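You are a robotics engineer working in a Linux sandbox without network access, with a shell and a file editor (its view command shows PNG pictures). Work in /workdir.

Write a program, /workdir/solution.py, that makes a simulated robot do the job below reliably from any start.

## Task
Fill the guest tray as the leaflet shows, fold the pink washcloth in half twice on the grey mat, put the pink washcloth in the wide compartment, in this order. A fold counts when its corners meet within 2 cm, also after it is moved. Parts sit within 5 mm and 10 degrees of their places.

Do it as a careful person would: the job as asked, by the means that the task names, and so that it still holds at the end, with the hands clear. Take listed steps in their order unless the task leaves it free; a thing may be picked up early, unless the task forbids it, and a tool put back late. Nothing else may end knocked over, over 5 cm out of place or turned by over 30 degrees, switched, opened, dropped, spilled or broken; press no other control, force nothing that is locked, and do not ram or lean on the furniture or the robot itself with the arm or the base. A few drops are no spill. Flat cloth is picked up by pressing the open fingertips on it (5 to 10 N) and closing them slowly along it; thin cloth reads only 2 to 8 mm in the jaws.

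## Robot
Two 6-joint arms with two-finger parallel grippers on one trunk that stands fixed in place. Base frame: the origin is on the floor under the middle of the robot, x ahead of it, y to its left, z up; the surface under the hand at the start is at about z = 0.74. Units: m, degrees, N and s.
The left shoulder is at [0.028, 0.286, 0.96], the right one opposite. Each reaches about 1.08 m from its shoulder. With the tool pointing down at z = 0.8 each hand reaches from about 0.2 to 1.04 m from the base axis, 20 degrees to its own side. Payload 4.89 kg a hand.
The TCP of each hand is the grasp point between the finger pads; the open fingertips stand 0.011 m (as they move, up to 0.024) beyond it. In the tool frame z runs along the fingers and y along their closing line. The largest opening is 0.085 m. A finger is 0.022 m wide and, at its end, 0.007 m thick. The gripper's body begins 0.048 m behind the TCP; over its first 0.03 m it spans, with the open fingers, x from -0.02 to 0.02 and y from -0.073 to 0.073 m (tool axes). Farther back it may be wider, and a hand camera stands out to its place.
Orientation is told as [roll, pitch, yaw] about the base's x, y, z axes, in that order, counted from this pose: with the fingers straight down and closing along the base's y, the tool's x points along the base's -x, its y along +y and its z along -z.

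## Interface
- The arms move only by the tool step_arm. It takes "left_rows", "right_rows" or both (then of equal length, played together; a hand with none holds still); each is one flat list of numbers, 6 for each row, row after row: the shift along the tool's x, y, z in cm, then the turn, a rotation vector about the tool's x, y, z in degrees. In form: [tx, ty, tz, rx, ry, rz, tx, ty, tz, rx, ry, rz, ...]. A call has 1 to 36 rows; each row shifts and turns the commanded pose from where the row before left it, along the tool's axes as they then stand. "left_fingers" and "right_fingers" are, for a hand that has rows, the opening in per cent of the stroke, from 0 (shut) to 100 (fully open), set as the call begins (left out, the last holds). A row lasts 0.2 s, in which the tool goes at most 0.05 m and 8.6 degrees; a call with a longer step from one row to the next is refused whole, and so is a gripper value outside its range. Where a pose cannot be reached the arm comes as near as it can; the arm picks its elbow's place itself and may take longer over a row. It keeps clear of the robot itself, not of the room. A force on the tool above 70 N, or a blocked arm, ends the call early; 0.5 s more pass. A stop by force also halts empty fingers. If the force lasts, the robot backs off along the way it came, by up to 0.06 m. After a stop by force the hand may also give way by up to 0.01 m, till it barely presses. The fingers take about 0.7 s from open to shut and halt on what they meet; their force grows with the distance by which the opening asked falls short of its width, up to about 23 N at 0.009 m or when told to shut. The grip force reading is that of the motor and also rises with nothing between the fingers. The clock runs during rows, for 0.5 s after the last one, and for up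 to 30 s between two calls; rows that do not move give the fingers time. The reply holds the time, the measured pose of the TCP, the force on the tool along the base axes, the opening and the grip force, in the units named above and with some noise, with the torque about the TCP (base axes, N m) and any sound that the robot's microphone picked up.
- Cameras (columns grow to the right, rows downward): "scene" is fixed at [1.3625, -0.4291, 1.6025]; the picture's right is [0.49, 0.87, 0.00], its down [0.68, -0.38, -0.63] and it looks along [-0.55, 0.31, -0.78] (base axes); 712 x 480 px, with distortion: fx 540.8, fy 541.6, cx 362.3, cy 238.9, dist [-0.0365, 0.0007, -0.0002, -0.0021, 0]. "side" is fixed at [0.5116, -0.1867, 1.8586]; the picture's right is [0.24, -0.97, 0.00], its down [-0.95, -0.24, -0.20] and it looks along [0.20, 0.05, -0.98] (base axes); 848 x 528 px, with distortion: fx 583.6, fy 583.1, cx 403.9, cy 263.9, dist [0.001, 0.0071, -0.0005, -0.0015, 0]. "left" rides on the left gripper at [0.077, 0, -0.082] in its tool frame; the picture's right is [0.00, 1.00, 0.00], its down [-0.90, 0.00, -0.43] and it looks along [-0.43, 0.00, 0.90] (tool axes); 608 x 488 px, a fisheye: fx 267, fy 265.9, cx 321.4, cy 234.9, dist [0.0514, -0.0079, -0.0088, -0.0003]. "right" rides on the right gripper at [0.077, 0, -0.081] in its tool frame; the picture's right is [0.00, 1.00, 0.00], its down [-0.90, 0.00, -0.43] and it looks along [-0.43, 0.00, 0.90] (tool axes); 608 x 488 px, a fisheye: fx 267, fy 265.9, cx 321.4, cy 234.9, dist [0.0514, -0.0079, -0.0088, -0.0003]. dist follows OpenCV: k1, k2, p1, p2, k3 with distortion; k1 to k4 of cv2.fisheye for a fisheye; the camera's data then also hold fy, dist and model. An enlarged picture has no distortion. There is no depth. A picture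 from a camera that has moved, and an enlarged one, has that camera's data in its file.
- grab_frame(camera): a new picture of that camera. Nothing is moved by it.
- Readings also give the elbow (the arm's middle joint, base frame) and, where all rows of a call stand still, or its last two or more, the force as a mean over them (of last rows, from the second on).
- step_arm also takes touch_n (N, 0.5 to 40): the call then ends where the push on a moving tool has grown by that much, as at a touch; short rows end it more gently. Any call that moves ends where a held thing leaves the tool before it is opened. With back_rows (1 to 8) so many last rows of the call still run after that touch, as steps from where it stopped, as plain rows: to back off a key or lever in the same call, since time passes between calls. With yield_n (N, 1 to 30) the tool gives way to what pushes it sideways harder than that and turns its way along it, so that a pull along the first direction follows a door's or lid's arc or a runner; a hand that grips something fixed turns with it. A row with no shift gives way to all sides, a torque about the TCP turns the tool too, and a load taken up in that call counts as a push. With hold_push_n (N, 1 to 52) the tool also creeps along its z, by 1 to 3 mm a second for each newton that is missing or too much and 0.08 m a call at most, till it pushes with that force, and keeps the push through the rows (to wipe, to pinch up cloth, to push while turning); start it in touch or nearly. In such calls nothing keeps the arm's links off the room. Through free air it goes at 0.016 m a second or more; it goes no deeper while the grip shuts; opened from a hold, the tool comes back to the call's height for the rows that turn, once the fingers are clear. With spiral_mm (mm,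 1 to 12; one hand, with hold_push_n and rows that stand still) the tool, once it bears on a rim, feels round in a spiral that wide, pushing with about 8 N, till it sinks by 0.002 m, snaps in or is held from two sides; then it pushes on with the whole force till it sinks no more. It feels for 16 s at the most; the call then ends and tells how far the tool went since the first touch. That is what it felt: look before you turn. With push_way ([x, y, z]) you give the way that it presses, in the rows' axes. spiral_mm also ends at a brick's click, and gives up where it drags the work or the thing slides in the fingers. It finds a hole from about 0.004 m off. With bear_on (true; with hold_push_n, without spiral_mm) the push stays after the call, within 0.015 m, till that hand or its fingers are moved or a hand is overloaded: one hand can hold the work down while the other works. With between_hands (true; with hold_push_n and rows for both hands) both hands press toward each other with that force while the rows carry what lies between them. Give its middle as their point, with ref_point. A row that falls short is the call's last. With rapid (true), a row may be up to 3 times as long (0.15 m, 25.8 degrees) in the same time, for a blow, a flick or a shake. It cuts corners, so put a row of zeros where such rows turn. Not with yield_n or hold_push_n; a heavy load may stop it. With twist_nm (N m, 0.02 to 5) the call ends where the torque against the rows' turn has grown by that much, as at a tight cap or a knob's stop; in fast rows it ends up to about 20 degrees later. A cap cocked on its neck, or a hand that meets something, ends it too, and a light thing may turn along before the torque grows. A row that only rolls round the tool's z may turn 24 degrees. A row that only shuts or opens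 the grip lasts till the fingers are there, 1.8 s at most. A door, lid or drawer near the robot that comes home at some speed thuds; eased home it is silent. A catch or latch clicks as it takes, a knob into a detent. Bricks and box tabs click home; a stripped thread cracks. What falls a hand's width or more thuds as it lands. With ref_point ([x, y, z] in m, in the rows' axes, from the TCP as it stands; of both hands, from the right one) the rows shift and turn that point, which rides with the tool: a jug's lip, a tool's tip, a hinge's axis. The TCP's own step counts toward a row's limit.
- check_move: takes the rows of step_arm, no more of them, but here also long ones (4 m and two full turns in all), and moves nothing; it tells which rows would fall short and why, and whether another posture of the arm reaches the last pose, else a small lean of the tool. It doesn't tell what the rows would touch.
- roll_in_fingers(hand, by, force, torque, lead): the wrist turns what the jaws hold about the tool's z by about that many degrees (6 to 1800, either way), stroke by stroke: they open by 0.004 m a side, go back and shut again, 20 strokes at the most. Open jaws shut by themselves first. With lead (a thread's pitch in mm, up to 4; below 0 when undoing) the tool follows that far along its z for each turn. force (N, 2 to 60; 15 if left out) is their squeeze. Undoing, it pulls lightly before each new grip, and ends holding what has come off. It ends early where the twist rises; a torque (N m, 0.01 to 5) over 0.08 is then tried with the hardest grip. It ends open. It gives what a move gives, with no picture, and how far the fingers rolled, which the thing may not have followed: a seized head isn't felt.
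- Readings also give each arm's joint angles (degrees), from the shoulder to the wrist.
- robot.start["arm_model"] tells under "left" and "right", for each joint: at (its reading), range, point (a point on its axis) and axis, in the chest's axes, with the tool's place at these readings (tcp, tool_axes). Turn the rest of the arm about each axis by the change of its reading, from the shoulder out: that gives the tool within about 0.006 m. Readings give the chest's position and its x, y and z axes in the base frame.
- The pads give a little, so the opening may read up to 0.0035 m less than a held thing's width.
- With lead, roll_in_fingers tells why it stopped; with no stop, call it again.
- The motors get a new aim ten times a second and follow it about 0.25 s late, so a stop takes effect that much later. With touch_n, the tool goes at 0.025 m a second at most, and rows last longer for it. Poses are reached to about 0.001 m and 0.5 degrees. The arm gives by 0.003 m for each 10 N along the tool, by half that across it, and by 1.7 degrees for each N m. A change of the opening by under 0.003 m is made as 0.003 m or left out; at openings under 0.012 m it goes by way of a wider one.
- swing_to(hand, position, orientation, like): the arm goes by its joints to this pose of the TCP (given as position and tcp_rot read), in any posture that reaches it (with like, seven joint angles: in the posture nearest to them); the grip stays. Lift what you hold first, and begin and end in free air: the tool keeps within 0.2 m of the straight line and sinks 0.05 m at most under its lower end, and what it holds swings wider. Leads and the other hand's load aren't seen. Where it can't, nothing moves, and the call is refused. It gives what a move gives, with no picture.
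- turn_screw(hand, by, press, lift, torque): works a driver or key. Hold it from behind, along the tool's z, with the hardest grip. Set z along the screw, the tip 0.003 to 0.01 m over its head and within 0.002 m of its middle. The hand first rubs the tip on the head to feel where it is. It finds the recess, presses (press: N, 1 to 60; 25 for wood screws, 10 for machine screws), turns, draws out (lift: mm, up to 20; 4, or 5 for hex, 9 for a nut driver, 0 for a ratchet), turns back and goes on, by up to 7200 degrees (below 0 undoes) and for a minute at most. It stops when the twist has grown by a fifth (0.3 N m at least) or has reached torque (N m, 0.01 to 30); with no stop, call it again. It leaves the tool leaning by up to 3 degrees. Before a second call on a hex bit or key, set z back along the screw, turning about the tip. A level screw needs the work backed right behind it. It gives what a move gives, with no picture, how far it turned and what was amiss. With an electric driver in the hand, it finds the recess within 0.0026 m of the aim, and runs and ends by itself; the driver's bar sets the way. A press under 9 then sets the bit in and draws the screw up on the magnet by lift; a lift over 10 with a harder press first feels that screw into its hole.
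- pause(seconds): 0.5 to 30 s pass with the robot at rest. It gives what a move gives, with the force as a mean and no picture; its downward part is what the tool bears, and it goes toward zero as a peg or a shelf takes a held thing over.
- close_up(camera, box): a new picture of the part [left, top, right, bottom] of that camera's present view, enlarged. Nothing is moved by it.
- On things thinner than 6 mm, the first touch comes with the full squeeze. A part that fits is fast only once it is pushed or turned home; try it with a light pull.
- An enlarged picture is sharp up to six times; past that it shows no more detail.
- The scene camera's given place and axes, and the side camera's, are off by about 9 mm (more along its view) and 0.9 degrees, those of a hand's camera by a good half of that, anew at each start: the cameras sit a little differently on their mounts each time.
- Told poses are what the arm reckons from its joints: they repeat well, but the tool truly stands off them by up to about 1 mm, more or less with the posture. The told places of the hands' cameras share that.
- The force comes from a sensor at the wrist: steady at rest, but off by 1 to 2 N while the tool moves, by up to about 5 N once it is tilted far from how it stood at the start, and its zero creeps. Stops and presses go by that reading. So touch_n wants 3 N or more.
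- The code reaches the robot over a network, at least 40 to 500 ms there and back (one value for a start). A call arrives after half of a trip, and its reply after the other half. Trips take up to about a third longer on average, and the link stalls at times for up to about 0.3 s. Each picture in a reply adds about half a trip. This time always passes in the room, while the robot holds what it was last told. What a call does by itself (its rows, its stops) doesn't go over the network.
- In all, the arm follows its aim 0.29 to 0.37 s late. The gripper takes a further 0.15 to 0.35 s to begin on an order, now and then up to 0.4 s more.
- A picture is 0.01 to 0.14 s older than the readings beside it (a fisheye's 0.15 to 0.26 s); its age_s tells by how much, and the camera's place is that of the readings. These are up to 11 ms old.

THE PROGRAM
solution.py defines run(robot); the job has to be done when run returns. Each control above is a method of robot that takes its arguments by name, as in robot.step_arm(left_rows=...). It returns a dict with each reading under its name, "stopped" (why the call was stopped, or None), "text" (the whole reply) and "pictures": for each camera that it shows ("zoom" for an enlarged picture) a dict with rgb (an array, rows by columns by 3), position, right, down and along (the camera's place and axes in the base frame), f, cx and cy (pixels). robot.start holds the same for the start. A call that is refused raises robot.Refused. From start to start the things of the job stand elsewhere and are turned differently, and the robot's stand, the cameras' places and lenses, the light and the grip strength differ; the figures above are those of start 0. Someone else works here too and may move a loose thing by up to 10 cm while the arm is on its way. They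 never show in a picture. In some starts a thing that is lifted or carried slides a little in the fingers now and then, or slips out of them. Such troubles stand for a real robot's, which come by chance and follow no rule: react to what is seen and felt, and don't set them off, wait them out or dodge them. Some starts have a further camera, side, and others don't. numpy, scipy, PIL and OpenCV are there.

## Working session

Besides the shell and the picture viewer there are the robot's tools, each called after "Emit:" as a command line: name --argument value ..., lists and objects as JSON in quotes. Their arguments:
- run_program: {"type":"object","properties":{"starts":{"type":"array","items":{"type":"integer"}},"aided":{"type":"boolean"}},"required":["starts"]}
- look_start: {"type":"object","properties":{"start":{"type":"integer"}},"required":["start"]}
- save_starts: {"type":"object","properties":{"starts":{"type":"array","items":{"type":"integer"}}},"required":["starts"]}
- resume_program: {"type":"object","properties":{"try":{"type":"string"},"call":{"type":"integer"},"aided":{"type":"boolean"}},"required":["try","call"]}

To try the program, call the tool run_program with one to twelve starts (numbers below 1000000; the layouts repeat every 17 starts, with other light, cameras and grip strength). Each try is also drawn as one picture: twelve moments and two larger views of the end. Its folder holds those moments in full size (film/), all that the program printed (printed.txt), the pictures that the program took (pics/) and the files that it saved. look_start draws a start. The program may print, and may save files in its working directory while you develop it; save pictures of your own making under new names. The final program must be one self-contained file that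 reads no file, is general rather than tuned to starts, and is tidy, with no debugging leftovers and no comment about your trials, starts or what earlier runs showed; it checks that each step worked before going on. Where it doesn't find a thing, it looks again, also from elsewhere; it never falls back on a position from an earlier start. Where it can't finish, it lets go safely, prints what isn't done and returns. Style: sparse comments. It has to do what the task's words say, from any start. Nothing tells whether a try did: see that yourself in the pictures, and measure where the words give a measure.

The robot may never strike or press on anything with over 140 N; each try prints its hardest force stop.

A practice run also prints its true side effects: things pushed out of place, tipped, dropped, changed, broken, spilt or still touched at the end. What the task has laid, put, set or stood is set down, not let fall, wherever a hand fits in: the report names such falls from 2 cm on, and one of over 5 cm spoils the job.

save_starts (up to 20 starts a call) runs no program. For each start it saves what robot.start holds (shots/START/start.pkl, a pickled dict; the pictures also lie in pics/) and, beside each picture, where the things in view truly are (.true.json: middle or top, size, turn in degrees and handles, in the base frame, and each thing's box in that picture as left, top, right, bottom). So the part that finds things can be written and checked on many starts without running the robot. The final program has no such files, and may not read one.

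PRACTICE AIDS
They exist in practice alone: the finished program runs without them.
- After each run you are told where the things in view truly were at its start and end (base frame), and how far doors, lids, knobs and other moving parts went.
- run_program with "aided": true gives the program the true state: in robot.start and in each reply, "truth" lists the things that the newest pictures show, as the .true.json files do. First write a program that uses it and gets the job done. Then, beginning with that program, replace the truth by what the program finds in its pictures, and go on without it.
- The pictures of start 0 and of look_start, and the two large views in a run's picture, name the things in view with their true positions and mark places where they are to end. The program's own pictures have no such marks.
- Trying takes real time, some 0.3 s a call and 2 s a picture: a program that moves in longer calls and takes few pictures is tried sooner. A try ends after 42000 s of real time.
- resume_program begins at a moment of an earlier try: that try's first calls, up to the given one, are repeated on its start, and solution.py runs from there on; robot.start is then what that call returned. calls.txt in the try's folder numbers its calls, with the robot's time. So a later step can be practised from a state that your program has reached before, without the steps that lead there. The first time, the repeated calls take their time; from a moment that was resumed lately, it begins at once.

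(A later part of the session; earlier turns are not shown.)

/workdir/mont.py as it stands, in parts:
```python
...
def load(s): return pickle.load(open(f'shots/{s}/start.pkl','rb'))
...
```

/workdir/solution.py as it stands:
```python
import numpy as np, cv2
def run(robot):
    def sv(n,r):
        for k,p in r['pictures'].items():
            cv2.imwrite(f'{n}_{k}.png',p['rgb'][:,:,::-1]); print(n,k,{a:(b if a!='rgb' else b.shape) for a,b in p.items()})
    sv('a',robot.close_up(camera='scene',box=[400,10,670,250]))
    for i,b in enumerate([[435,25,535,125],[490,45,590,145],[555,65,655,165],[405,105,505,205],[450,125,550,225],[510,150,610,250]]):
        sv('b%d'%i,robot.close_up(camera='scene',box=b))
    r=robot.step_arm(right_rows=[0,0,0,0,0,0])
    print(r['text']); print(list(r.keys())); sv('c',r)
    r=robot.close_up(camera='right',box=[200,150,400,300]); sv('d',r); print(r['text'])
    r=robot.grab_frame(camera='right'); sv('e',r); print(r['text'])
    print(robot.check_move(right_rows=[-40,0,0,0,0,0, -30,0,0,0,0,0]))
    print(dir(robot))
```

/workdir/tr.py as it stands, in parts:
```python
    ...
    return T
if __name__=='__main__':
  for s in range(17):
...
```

Emit:
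run_program --starts '[7]' --aided true

```text
start 7: the program ran to its end; ended at 3 s after 11 calls; force stops 0; side effects: none; picture: runs/002_start7/film.png
truly, at the start (base frame, m): guest tray middle [0.878, -0.219, 0.754], turned -85.0 degrees; travel shampoo bottle middle [0.671, 0.211, 0.781], turned -57.0 degrees; travel conditioner bottle middle [0.668, 0.354, 0.781], turned 1.0 degrees; travel lotion bottle middle [0.666, 0.053, 0.781], turned -99.0 degrees; nail brush middle [0.724, -0.286, 0.754], turned -94.0 degrees; lip balm middle [0.686, 0.269, 0.768], turned 94.0 degrees; rinsing cup middle [0.688, -0.022, 0.778], turned -83.0 degrees; soap dish middle [0.673, -0.101, 0.751], turned -97.0 degrees; guest soap middle [0.656, -0.187, 0.751], turned -106.0 degrees; cup lid middle [0.687, -0.434, 0.753], turned -22.0 degrees; pink washcloth middle [0.884, 0.183, 0.746], its own corners [[0.742, 0.311, 0.746], [0.754, 0.051, 0.746], [1.016, 0.059, 0.746], [1.005, 0.319, 0.746]], 100% lying open; grey mat top [0.885, 0.195, 0.743], turned -90.0 degrees; wide compartment top [0.872, -0.144, 0.746], turned -85.0 degrees
truly, at the end (base frame, m): guest tray middle [0.878, -0.219, 0.754], turned -85.0 degrees; travel shampoo bottle middle [0.671, 0.211, 0.781], turned -57.0 degrees; travel conditioner bottle middle [0.668, 0.354, 0.781], turned 1.0 degrees; travel lotion bottle middle [0.666, 0.053, 0.781], turned -99.0 degrees; nail brush middle [0.724, -0.286, 0.754], turned -94.0 degrees; lip balm middle [0.686, 0.269, 0.768], turned 94.0 degrees; rinsing cup middle [0.688, -0.022, 0.778], turned -83.0 degrees; soap dish middle [0.673, -0.101, 0.751], turned -97.0 degrees; guest soap middle [0.656, -0.187, 0.751], turned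 -106.0 degrees; cup lid middle [0.687, -0.434, 0.753], turned -22.0 degrees; pink washcloth middle [0.884, 0.183, 0.746], its own corners [[0.742, 0.311, 0.746], [0.754, 0.051, 0.746], [1.016, 0.059, 0.746], [1.005, 0.319, 0.746]], 100% lying open; grey mat top [0.885, 0.195, 0.743], turned -90.0 degrees; wide compartment top [0.872, -0.144, 0.746], turned -85.0 degrees
m and 0.0 degrees; no clear posture reaches the last pose from here)', 'truth': [{'name': 'guest tray', 'centre': [0.878, -0.219, 0.754], 'size': [0.37, 0.214, 0.028], 'yaw': -85.0, 'tilt': 0, 'foot_top_z': [0.74, 0.768]}, {'name': 'travel shampoo bottle', 'centre': [0.671, 0.211, 0.781], 'size': [0.03, 0.03, 0.082], 'yaw': -57.0, 'tilt': 0, 'foot_top_z': [0.74, 0.822]}, {'name': 'travel conditioner bottle', 'centre': [0.668, 0.354, 0.781], 'size': [0.03, 0.03, 0.082], 'yaw': 1.0, 'tilt': 0, 'foot_top_z': [0.74, 0.822]}, {'name': 'travel lotion bottle', 'centre': [0.666, 0.053, 0.781], 'size': [0.03, 0.03, 0.082], 'yaw': -99.0, 'tilt': 0, 'foot_top_z': [0.74, 0.822]}, {'name': 'nail brush', 'centre': [0.724, -0.286, 0.754], 'size': [0.08, 0.028, 0.028], 'yaw': -94.0, 'tilt': 0, 'foot_top_z': [0.74, 0.768]}, {'name': 'lip balm', 'centre': [0.686, 0.269, 0.768], 'size': [0.017, 0.017, 0.056], 'yaw': 94.0, 'tilt': 0, 'foot_top_z': [0.74, 0.796]}, {'name': 'rinsing cup', 'centre': [0.688, -0.022, 0.778], 'size': [0.055, 0.054, 0.075], 'yaw': -83.0, 'tilt': 0, 'foot_top_z': [0.74, 0.815]}, {'name': 'soap dish', 'centre': [0.673, -0.101, 0.751], 'size': [0.054, 0.076, 0.022], 'yaw': -97.0, 'tilt': 0, 'foot_top_z': [0.74, 0.762]}, {'name': 'guest soap', 'centre': [0.656, -0.187, 0.751], 'size': [0.042, 0.064, 0.022], 'yaw': -106.0, 'tilt': 0, 'foot_top_z': [0.74, 0.762]}, {'name': 'cup lid', 'centre': [0.687, -0.434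, 0.753], 'size': [0.056, 0.056, 0.027], 'yaw': -22.0, 'tilt': 0, 'foot_top_z': [0.74, 0.767]}, {'name': 'pink washcloth', 'centre': [0.884, 0.183, 0.746], 'corners': [[1.005, 0.319, 0.746], [0.742, 0.311, 0.746], [0.754, 0.051, 0.746], [1.016, 0.059, 0.746]], 'top_z': 0.749, 'own_corners': [[0.742, 0.311, 0.746], [0.754, 0.051, 0.746], [1.016, 0.059, 0.746], [1.005, 0.319, 0.746]], 'lies_open': 1.0}, {'name': 'grey mat', 'top': [0.885, 0.195, 0.743], 'size': [0.308, 0.308], 'yaw': -90.0}, {'name': 'wide compartment', 'top': [0.872, -0.144, 0.746], 'size': [0.198, 0.194], 'yaw': -85.0}], 'pictures': {}}
['Refused', '__class__', '__delattr__', '__dict__', '__dir__', '__doc__', '__eq__', '__firstlineno__', '__format__', '__ge__', '__getattr__', '__getattribute__', '__getstate__', '__gt__', '__hash__', '__init__', '__init_subclass__', '__le__', '__lt__', '__module__', '__ne__', '__new__', '__reduce__', '__reduce_ex__', '__repr__', '__setattr__', '__sizeof__', '__static_attributes__', '__str__', '__subclasshook__', '__weakref__', '_answer', '_n', 'start']
```

```bash
cd /workdir/runs/002_start7; ls -R . | head -60; cut -c1-600 printed.txt; cat calls.txt
```

```text
.:
a_zoom.png
b0_zoom.png
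b1_zoom.png
b2_zoom.png
b3_zoom.png
b4_zoom.png
b5_zoom.png
calls.txt
d_zoom.png
e_right.png
film
film.png
pics
printed.txt
solution.py

./film:
00_0s.png
01_0s.png
02_0s.png
03_0s.png
04_0s.png
05_0s.png
06_3s.png
07_3s.png
08_3s.png
09_3s.png
10_3s.png
11_3s.png

./pics:
000_left.json
000_left.png
000_right.json
000_right.png
000_scene.json
000_scene.png
000_side.json
000_side.png
001_zoom.json
001_zoom.png
002_zoom.json
002_zoom.png
003_zoom.json
003_zoom.png
004_zoom.json
004_zoom.png
005_zoom.json
005_zoom.png
006_zoom.json
006_zoom.png
007_zoom.json
007_zoom.png
009_zoom.json
009_zoom.png
010_right.json
010_right.png
a zoom {'position': array([ 0.1603, -0.653 ,  1.4201]), 'right': array([ 0.7037, -0.7105,  0.    ]), 'down': array([-0.4377, -0.4335, -0.7877]), 'along': array([ 0.5597,  0.5543, -0.616 ]), 'f': 1224.4, 'cx': 9.2, 'cy': 458.8, 'age_s': 0.111, 'rgb': (481, 712, 3)}
b0 zoom {'position': array([ 0.1603, -0.653 ,  1.4201]), 'right': array([ 0.7037, -0.7105,  0.    ]), 'down': array([-0.4377, -0.4335, -0.7877]), 'along': array([ 0.5597,  0.5543, -0.616 ]), 'f': 2942.7, 'cx': -231.0, 'cy': 1022.1, 'age_s': 0.111, 'rgb': (481, 712, 3)}
b1 zoom {'position': array([ 0.1603, -0.653 ,  1.4201]), 'right': array([ 0.7037, -0.7105,  0.    ]), 'down': array([-0.4377, -0.4335, -0.7877]), 'along': array([ 0.5597,  0.5543, -0.616 ]), 'f': 2937.9, 'cx': -493.8, 'cy': 926.8, 'age_s': 0.064, 'rgb': (481, 712, 3)}
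b2 zoom {'position': array([ 0.1603, -0.653 ,  1.4201]), 'right': array([ 0.7037, -0.7105,  0.    ]), 'down': array([-0.4377, -0.4335, -0.7877]), 'along': array([ 0.5597,  0.5543, -0.616 ]), 'f': 2933.2, 'cx': -805.5, 'cy': 832.1, 'age_s': 0.094, 'rgb': (481, 712, 3)}
b3 zoom {'position': array([ 0.1603, -0.653 ,  1.4201]), 'right': array([ 0.7037, -0.7105,  0.    ]), 'down': array([-0.4377, -0.4335, -0.7877]), 'along': array([ 0.5597,  0.5543, -0.616 ]), 'f': 2969.4, 'cx': -90.1, 'cy': 643.0, 'age_s': 0.114, 'rgb': (481, 712, 3)}
b4 zoom {'position': array([ 0.1603, -0.653 ,  1.4201]), 'right': array([ 0.7037, -0.7105,  0.    ]), 'down': array([-0.4377, -0.4335, -0.7877]), 'along': array([ 0.5597,  0.5543, -0.616 ]), 'f': 2966.9, 'cx': -306.5, 'cy': 547.5, 'age_s': 0.067, 'rgb': (481, 712, 3)}
b5 zoom {'position': array([ 0.1603, -0.653 ,  1.4201]), 'right': array([ 0.7037, -0.7105,  0.    ]), 'down': array([-0.4377, -0.4335, -0.7877]), 'along': array([ 0.5597,  0.5543, -0.616 ]), 'f': 2962.0, 'cx': -595.6, 'cy': 427.6, 'age_s': 0.097, 'rgb': (481, 712, 3)}
t: 2.5
left_position: [0.5346, 0.1685, 0.9813]
left_tcp_rot: [0.0, 0.0, 0.0]
left_wrist_force: [0.1, -0.2, 0.1]
left_mean force: [0.02, -0.01, 0.02]
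left_ft_torque: [0.03, 0.0, 0.0]
left_opening: 0.0852
left_finger_force: 0.1
left_joint angles: [13.5, 8.2, 0.0, 105.4, 113.7, 90.0, 13.5]
left_elbow: [0.118, 0.3989, 1.381]
right_position: [0.5144, -0.2224, 1.0753]
right_tcp_rot: [0.0, 0.0, 0.0]
right_wrist_force: [0.0, -0.2, -0.1]
right_mean force: [0.08, 0.02, 0.0]
right_ft_torque: [0.02, -0.01, -0.01]
right_opening: 0.0852
right_finger_force: 0.0
right_joint angles: [7.8, -1.2, 0.0, 101.2, 100.0, 90.0, 7.8]
right_elbow: [0.05, -0.4142, 1.385]
right joints allow a turn about the tool's z of: [160.0, -180.0]
chest position: [-0.0001, 0.0, 0.96]
chest axes: [[1.0, 0.0, 0.0], [0.0, 1.0, 0.0], [0.0, 0.0, 1.0]]
['stopped', 'text', 't', 'left_position', 'left_tcp_rot', 'left_wrist_force', 'left_mean force', 'left_ft_torque', 'left_opening', 'left_finger_force', 'left_joint angles', 'left_elbow', 'right_position', 'right_tcp_rot', 'right_wrist_force', 'right_mean force', 'right_ft_torque', 'right_opening', 'right_finger_force', 'right_joint angles', 'right_elbow', "right joints allow a turn about the tool's z of", 'chest position', 'chest axes', 'truth', 'pictures']
d zoom {'position': array([ 0.4374, -0.2219,  1.1564]), 'right': array([-2.e-04,  1.e+00,  1.e-04]), 'down': array([9.023e-01, 1.000e-04, 4.312e-01]), 'along': array([ 4.312e-01,  2.000e-04, -9.023e-01]), 'f': 750.3, 'cx': 374.2, 'cy': 335.8, 'age_s': 0.218, 'rgb': (608, 608, 3)}
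2.81 times; it has an f, cx and cy of its own
e right {'position': array([ 0.4374, -0.2219,  1.1564]), 'right': array([-2.e-04,  1.e+00,  1.e-04]), 'down': array([9.023e-01, 1.000e-04, 4.312e-01]), 'along': array([ 4.312e-01,  3.000e-04, -9.023e-01]), 'f': 267.0, 'cx': 321.4, 'cy': 234.9, 'fy': 265.9, 'dist': array([ 0.0514, -0.0079, -0.0088, -0.0003]), 'model': 'fisheye', 'age_s': 0.224, 'rgb': (488, 608, 3)}
taken
{'stopped': None, 'text': 'right hand would fall short: row 1, 2 (row 1: joint 3 at its end (1 is at the shoulder); short by 0.031 m and 0.0 degrees; no clear posture reaches the last pose from here)', 'right hand would fall short': 'row 1, 2 (row 1: joint 3 at its end (1 is at the shoulder); short by 0.031 m and 0.0 degrees; no clear posture reaches the last pose from here)', 'truth': [{'name': 'guest tray', 'centre': [0.878, -0.219, 0.754], 'size': [0.37, 0.214, 0.028], 'yaw': -85.0, 'tilt': 0, 'foot_top_z': [0.74, 0.768]}, {'name': 'travel shampoo bottle', 'centre': [0.671, 0.211, 0.781], '
['Refused', '__class__', '__delattr__', '__dict__', '__dir__', '__doc__', '__eq__', '__firstlineno__', '__format__', '__ge__', '__getattr__', '__getattribute__', '__getstate__', '__gt__', '__hash__', '__init__', '__init_subclass__', '__le__', '__lt__', '__module__', '__ne__', '__new__', '__reduce__', '__reduce_ex__', '__repr__', '__setattr__', '__sizeof__', '__static_attributes__', '__str__', '__subclasshook__', '__weakref__', '_answer', '_n', 'start']
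1 0.1 s close_up
2 0.3 s close_up
3 0.6 s close_up
4 0.8 s close_up
5 1.0 s close_up
6 1.2 s close_up
7 1.5 s close_up
8 2.5 s step_arm
9 2.7 s close_up
10 2.9 s grab_frame
11 3.2 s check_move
```

```bash
cd /workdir/runs/002_start7; python3 -c "
import cv2,numpy as np
g=[cv2.imread(f'b{i}_zoom.png')[:480,90:620] for i in range(6)]
cv2.imwrite('/workdir/v/leaf.png',np.vstack([np.hstack(g[:3]),np.hstack(g[3:])]))"
```

```text
(no output)
```

View /workdir/v/leaf.png

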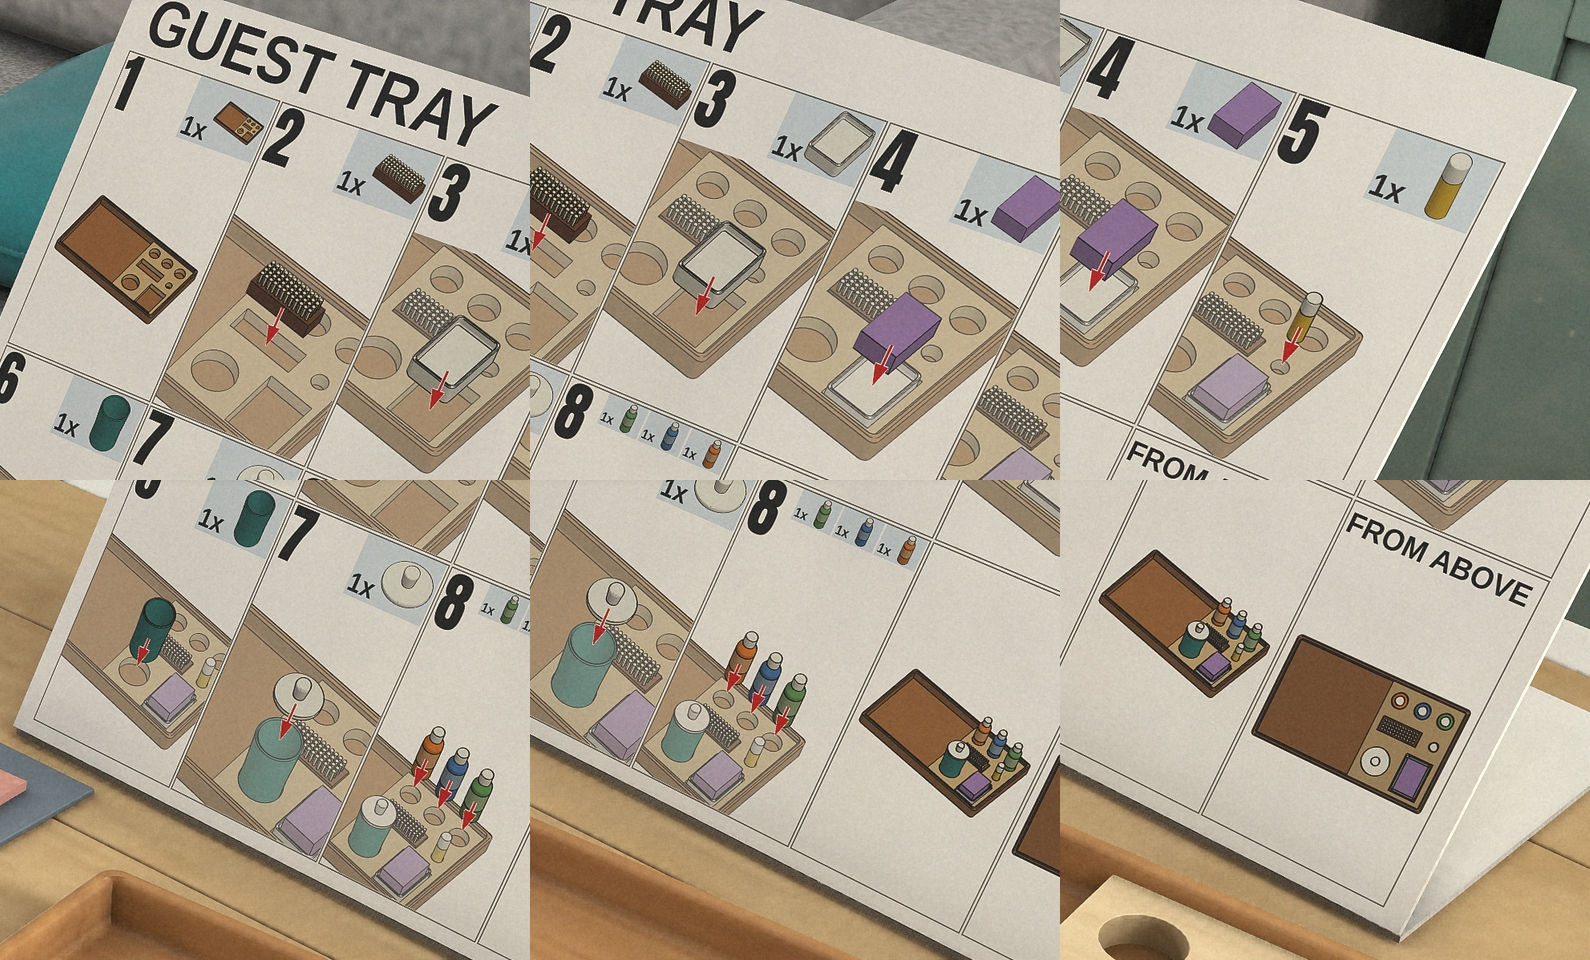

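```bash
cd /workdir
cat > lib0.py <<'EOF'
import numpy as np, cv2, pickle, time
from scipy.spatial.transform import Rotation as Rot
R0=np.diag([-1.,1,-1])
def rv(v): return Rot.from_rotvec(np.radians(v)).as_matrix()
def tool(yaw=0,tilt=0,roll=0):
    return rv([0,0,yaw])@rv([0,-tilt,0])@rv([roll,0,0])@R0
class B:
    def __init__(s,robot):
        s.r=robot; s.st=robot.start; s.log=[]; s.n=0
    def pose(s,h):
        return np.array(s.st[h+'_position'],float), Rot.from_euler('xyz',s.st[h+'_tcp_rot'],degrees=True).as_matrix()@R0
    def rows(s,h,path):
        p,R=s.pose(h); out=[]
        for q,Q in path:
            out+=list(R.T@(np.array(q)-p)*100)+list(np.degrees(Rot.from_matrix(R.T@Q).as_rotvec())); p,R=np.array(q),Q
        return [float(x) for x in out]
    def line(s,p,R,q,Q,n):
        w=Rot.from_matrix(R.T@Q).as_rotvec()
        return [(p+(np.array(q)-p)*k/n,R@Rot.from_rotvec(w*k/n).as_matrix()) for k in range(1,n+1)]
    def play(s,paths,fingers={},**kw):
        n=len(next(iter(paths.values())))
        for k in range(0,n,36):
            a={h+'_rows':s.rows(h,P[k:k+36]) for h,P in paths.items()}
            a.update({h+'_fingers':f for h,f in fingers.items()})
            s.st=s.r.step_arm(**a,**kw)
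            if s.st['stopped']: print('STOP',s.st['stopped']); break
        return s.st
    def go(s,goals,step=.045,fingers={},**kw):
        n=1
        for h,(q,Q) in goals.items():
            p,R=s.pose(h)
            n=max(n,int(np.ceil(np.linalg.norm(q-p)/step)),int(np.ceil(np.degrees(Rot.from_matrix(R.T@Q).magnitude())/8)))
        s.play({h:s.line(*s.pose(h),q,Q,n) for h,(q,Q) in goals.items()},fingers,**kw)
        for h,(q,Q) in goals.items():
            p,R=s.pose(h); e=np.linalg.norm(p-q); a=np.degrees(Rot.from_matrix(R.T@Q).magnitude())
            if e>.002 or a>1: print('off',h,(p-q).round(4),round(a,2))
        return s.st
    def shot(s,cam,box=None,tag=''):
        r=s.r.grab_frame(camera=cam) if box is None else s.r.close_up(camera=cam,box=[int(b) for b in box])
        pic=next(iter(r['pictures'].values()))
        s.log.append(dict(cam=cam,tag=tag,pic=pic,st={k:v for k,v in s.st.items() if k not in('pictures','text')},truth=r.get('truth')))
        return pic
    def aim(s,cam,pt,half,tag=''):
        c=s.r.start['pictures'][cam]
        d=np.array(pt)-c['position']; z=d@c['along']; u=c['cx']+c['f']*(d@c['right'])/z; v=c['cy']+c['f']*(d@c['down'])/z
        w=c['f']*half/z; H,W=c['rgb'].shape[:2]
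        return s.shot(cam,[max(0,u-w*W/H),max(0,v-w),min(W,u+w*W/H),min(H,v+w)],tag)
    def save(s): pickle.dump(s.log,open('log.pkl','wb'))
EOF
cat > e1.py <<'EOF'
def run(robot):
    b=B(robot); T={t['name']:t for t in robot.start['truth']}
    t0=time.time()
    c=np.array(T['guest tray']['centre']); y=np.radians(T['guest tray']['yaw'])
    ins=c+.1*np.array([np.cos(y),np.sin(y),0])
    b.aim('scene',b.pose('right')[0]+[0,0,.08],.16,'grip')
    b.aim('side',b.pose('right')[0]+[0,0,.08],.16,'grip')
    for yaw,dx,dy,z in [(0,-.01,0,.92),(60,-.02,0,.92),(-60,-.02,0,.92),(0,-.05,.05,.87)]:
        b.go({'right':(np.array([ins[0]+dx,ins[1]+dy,z]),tool(yaw))})
        print(b.st['text'] if yaw==60 else b.st['t'],time.time()-t0)
        b.shot('right',tag='tray'); b.shot('right',[170,90,470,390],tag='trayz')
        print(time.time()-t0)
    for n in ['cup lid','nail brush','guest soap','soap dish','rinsing cup','travel lotion bottle']:
        c=np.array(T[n]['centre'])
        b.aim('scene',c,.06,n)
        b.go({'right':(np.array([c[0]-.02,c[1],.87]),tool(0)),'left':(np.array([.5,.4,1.0]),tool(0))})
        b.shot('right',[240,160,400,320],tag=n)
    b.aim('scene',T['lip balm']['centre'],.06,'balm')
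    print(b.st['t'],time.time()-t0)
    b.save()
EOF
cat lib0.py e1.py > solution.py
```

```text
(no output)
```

Emit:
run_program --starts '[7]' --aided true

```text
start 7: the program ran to its end; ended at 26 s after 33 calls; force stops 0; side effects: none; picture: runs/003_start7/film.png
truly, at the start (base frame, m): guest tray middle [0.878, -0.219, 0.754], turned -85.0 degrees; travel shampoo bottle middle [0.671, 0.211, 0.781], turned -57.0 degrees; travel conditioner bottle middle [0.668, 0.354, 0.781], turned 1.0 degrees; travel lotion bottle middle [0.666, 0.053, 0.781], turned -99.0 degrees; nail brush middle [0.724, -0.286, 0.754], turned -94.0 degrees; lip balm middle [0.686, 0.269, 0.768], turned 94.0 degrees; rinsing cup middle [0.688, -0.022, 0.778], turned -83.0 degrees; soap dish middle [0.673, -0.101, 0.751], turned -97.0 degrees; guest soap middle [0.656, -0.187, 0.751], turned -106.0 degrees; cup lid middle [0.687, -0.434, 0.753], turned -22.0 degrees; pink washcloth middle [0.884, 0.183, 0.746], its own corners [[0.742, 0.311, 0.746], [0.754, 0.051, 0.746], [1.016, 0.059, 0.746], [1.005, 0.319, 0.746]], 100% lying open; grey mat top [0.885, 0.195, 0.743], turned -90.0 degrees; wide compartment top [0.872, -0.144, 0.746], turned -85.0 degrees
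truly, at the end (base frame, m): guest tray middle [0.878, -0.219, 0.754], turned -85.0 degrees; travel shampoo bottle middle [0.671, 0.211, 0.781], turned -57.0 degrees; travel conditioner bottle middle [0.668, 0.354, 0.781], turned 1.0 degrees; travel lotion bottle middle [0.666, 0.053, 0.781], turned -99.0 degrees; nail brush middle [0.724, -0.286, 0.754], turned -94.0 degrees; lip balm middle [0.686, 0.269, 0.768], turned 94.0 degrees; rinsing cup middle [0.688, -0.022, 0.778], turned -83.0 degrees; soap dish middle [0.673, -0.101, 0.751], turned -97.0 degrees; guest soap middle [0.656, -0.187, 0.751], turned -106.0 degrees; cup lid middle [0.687, -0.434, 0.753], turned -22.0 degrees; pink washcloth middle [0.884, 0.183, 0.746], its own corners [[0.742, 0.311, 0.746], [0.754, 0.051, 0.746], [1.016, 0.059, 0.746], [1.005, 0.319, 0.746]], 100% lying open; grey mat top [0.885, 0.195, 0.743], turned -90.0 degrees; wide compartment top [0.872, -0.144, 0.746], turned -85.0 degrees
3.2 14.285153150558472
19.17438292503357
t: 6.0
left_position: [0.5347, 0.1685, 0.9813]
left_tcp_rot: [0.0, 0.0, 0.0]
left_wrist_force: [-0.3, -0.1, 0.2]
left_ft_torque: [0.02, -0.05, 0.0]
left_opening: 0.0852
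left_finger_force: 0.0
left_joint angles: [13.5, 8.2, 0.0, 105.4, 113.7, 90.0, 13.5]
left_elbow: [0.118, 0.3989, 1.381]
right_position: [0.8668, -0.3181, 0.9197]
right_tcp_rot: [0.0, -0.1, 59.9]
right_wrist_force: [0.4, 0.2, -0.6]
right_ft_torque: [-0.01, 0.07, -0.01]
right_opening: 0.0852
right_finger_force: 0.0
right_joint angles: [-2.3, 48.5, 0.0, 53.3, 101.8, 89.9, -62.2]
right_elbow: [0.3781, -0.4258, 1.2419]
right joints allow a turn about the tool's z of: [230.0, -110.0]
chest position: [-0.0001, 0.0, 0.96]
chest axes: [[1.0, 0.0, 0.0], [0.0, 1.0, 0.0], [0.0, 0.0, 1.0]] 27.049599647521973
33.46196484565735
10.2 43.285139083862305
48.27671146392822
13.0 54.905261754989624
60.687761068344116
25.3 119.02483129501343
```

```bash
cd /workdir; cat > sheet.py <<'EOF'
import pickle,sys,cv2,numpy as np
def sheet(ims,out,cols=3,w=530,labels=None):
    g=[]
    h=int(w*max(i.shape[0]/i.shape[1] for i in ims))
    for k,i in enumerate(ims):
        s=min(w/i.shape[1],h/i.shape[0]); j=cv2.resize(i,None,fx=s,fy=s,interpolation=cv2.INTER_AREA if s<1 else cv2.INTER_CUBIC)
        c=np.zeros((h,w,3),np.uint8); j=j[:h,:w]; c[:j.shape[0],:j.shape[1]]=j
        if labels: cv2.putText(c,str(labels[k]),(4,18),0,.55,(0,0,255),2)
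        g.append(c)
    while len(g)%cols: g.append(np.zeros_like(g[0]))
    cv2.imwrite(out,np.vstack([np.hstack(g[i:i+cols]) for i in range(0,len(g),cols)]))
if __name__=='__main__':
    L=pickle.load(open(sys.argv[1]+'/log.pkl','rb'))
    idx=eval(sys.argv[2]) if len(sys.argv)>2 and sys.argv[2]!='all' else range(len(L))
    idx=[i for i in idx if i<len(L)]
    sheet([L[i]['pic']['rgb'][:,:,::-1] for i in idx],'v/s.png',int(sys.argv[3]) if len(sys.argv)>3 else 3,int(sys.argv[4]) if len(sys.argv)>4 else 530,[f"{i} {L[i]['tag']}" for i in idx])
EOF
python3 sheet.py runs/003_start7 "[0,1,2,3,5,9]"; cp v/s.png v/s1.png;  python3 sheet.py runs/003_start7 "range(10,23)" 4 400
```

```text
(no output)
```

View /workdir/v/s1.png

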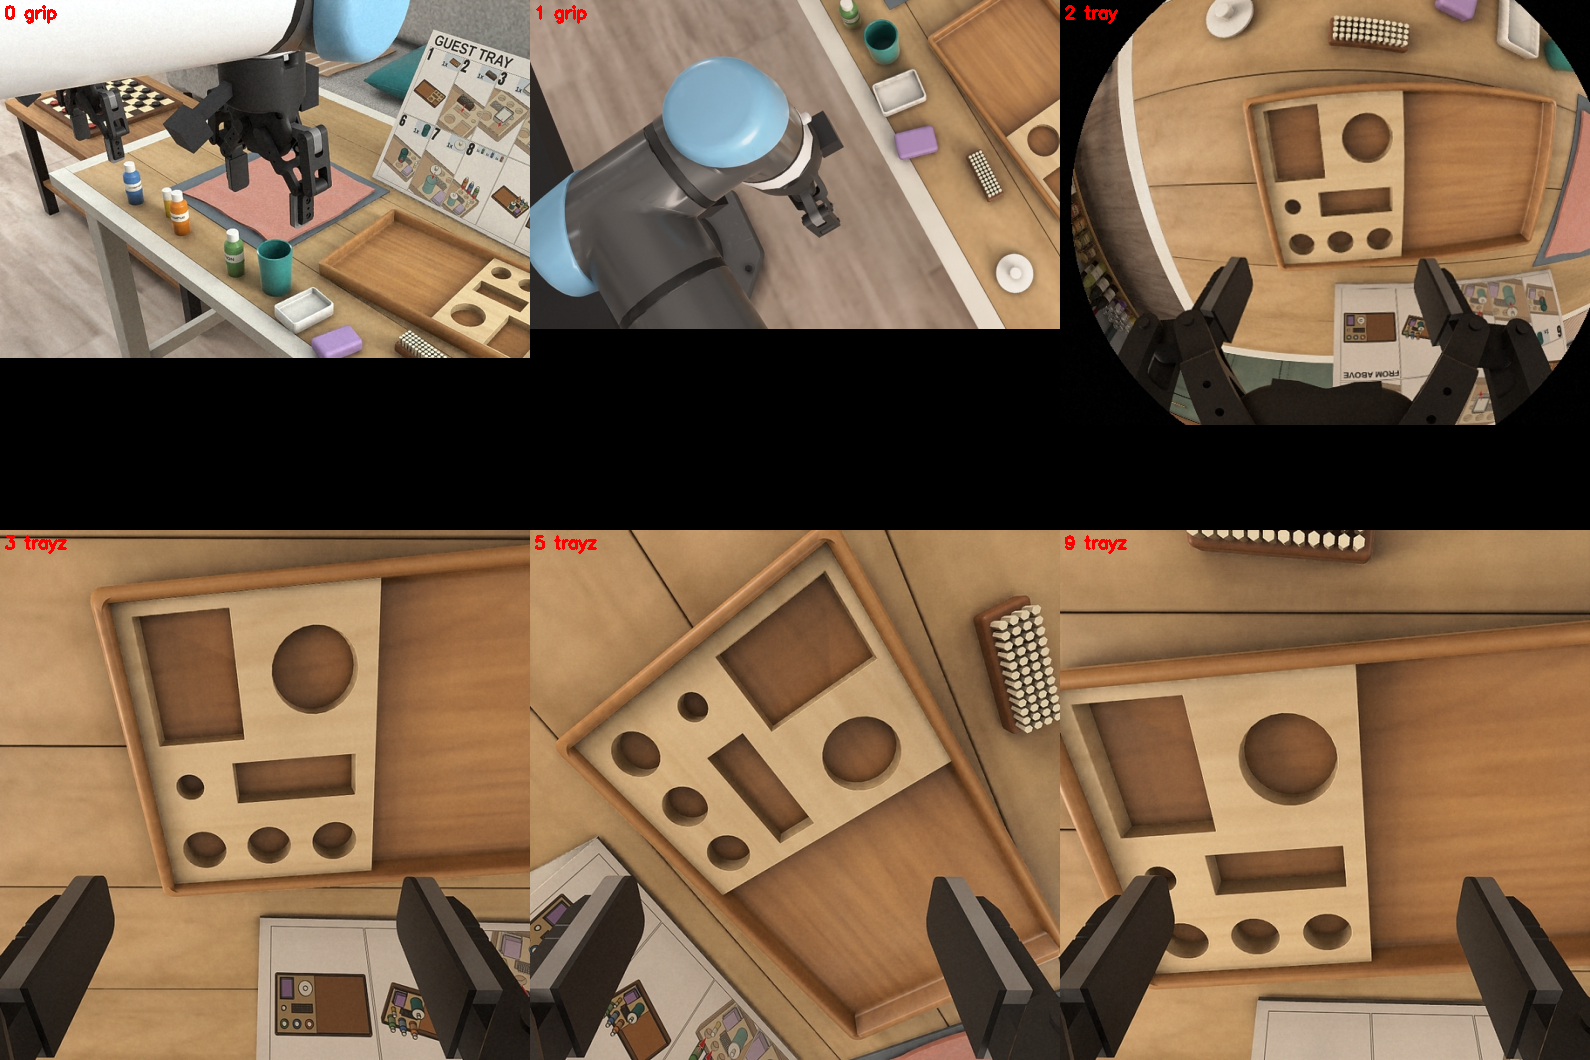

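View /workdir/v/s.png

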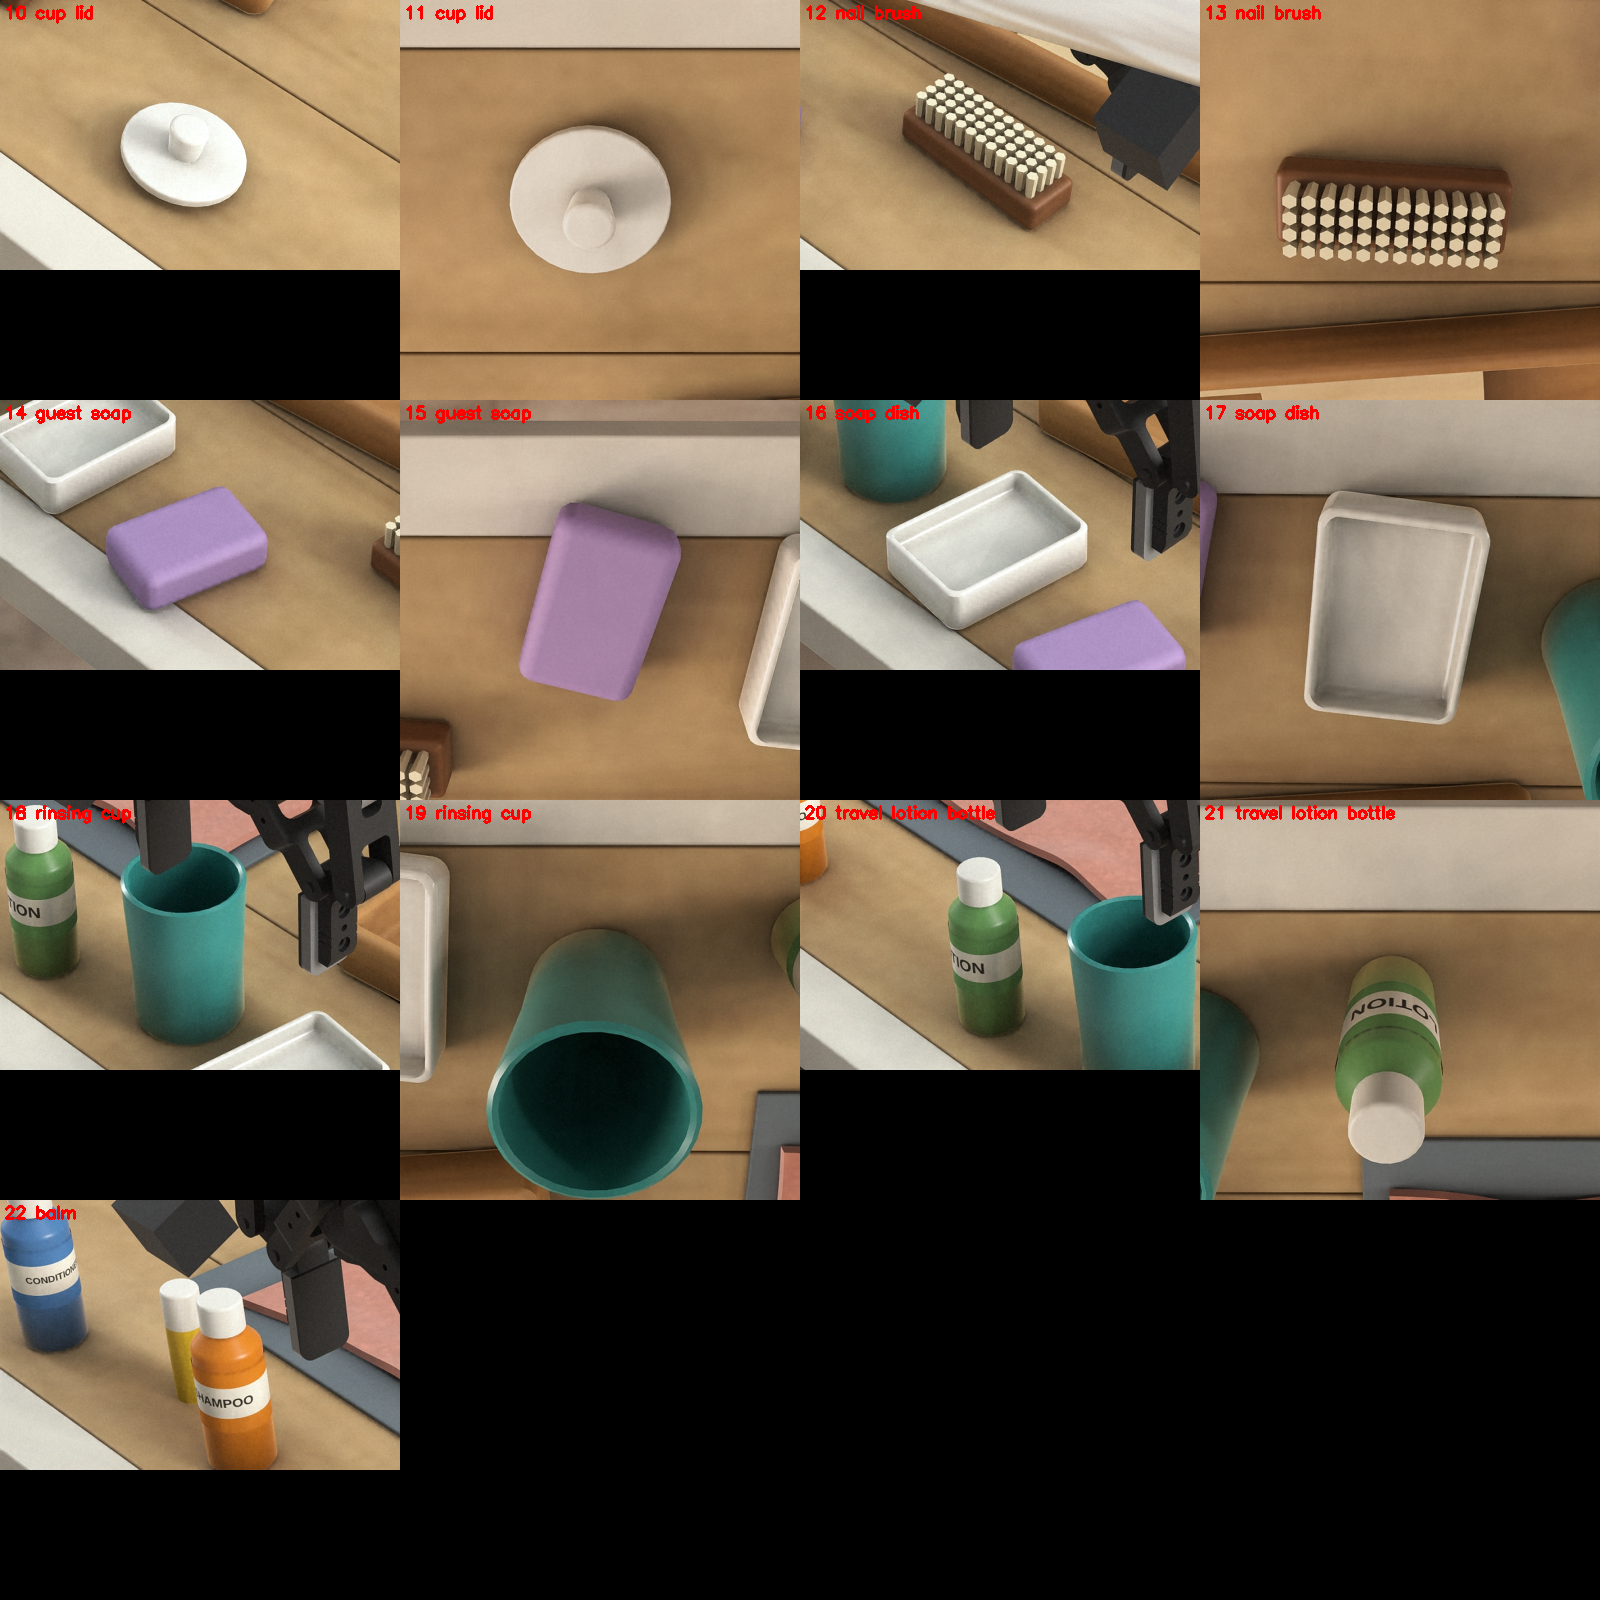

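```bash
cd /workdir; cat > cam0.py <<'EOF'
import numpy as np, cv2, pickle
from scipy.spatial.transform import Rotation as Rot
def proj(pic,P,c=np.zeros(6)):
    R=np.column_stack([pic['right'],pic['down'],pic['along']]); p=pic['position']+R@c[:3]; R=R@Rot.from_rotvec(c[3:]).as_matrix()
    q=(P-p)@R; x=q[...,0]/q[...,2]; y=q[...,1]/q[...,2]; m=pic.get('model')
    if m=='fisheye':
        r=np.hypot(x,y)+1e-12; t=np.arctan(r); k=pic['dist']; t2=t*t
        s=t*(1+t2*(k[0]+t2*(k[1]+t2*(k[2]+t2*k[3]))))/r; x,y=x*s,y*s
    elif m=='radial':
        k=pic['dist']; r=x*x+y*y; s=1+r*(k[0]+r*(k[1]+r*k[4])); x,y=x*s+2*k[2]*x*y+k[3]*(r+2*x*x),y*s+k[2]*(r+2*y*y)+2*k[3]*x*y
    return np.stack([pic['cx']+pic['f']*x,pic['cy']+pic.get('fy',pic['f'])*y],-1)
def ortho(pic,o,ex,ey,xr,yr,res,c=np.zeros(6)):
    X,Y=np.meshgrid(np.arange(*xr,res),np.arange(yr[1],yr[0],-res))
    uv=proj(pic,np.array(o)+X[...,None]*ex+Y[...,None]*ey,c).astype(np.float32)
    return cv2.remap(pic['rgb'],uv[...,0],uv[...,1],cv2.INTER_CUBIC)
EOF
python3 -c "
from cam0 import *
L=pickle.load(open('runs/003_start7/log.pkl','rb'))
a=np.radians(-85); ex=np.array([np.cos(a),np.sin(a),0]); ey=np.array([-np.sin(a),np.cos(a),0])
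g=[]
for i in (3,5,7):
    im=ortho(L[i]['pic'],[.878,-.219,.762],ex,ey,(0,.2),(-.12,.12),.0004)[:,:,::-1].copy()
    for k in range(0,600,25): cv2.line(im,(0,k),(8,k),(0,0,255)); cv2.line(im,(k,0),(k,8),(0,0,255))
    g.append(im)
cv2.imwrite('v/s.png',np.hstack(g))
"
```

```text
(no output)
```

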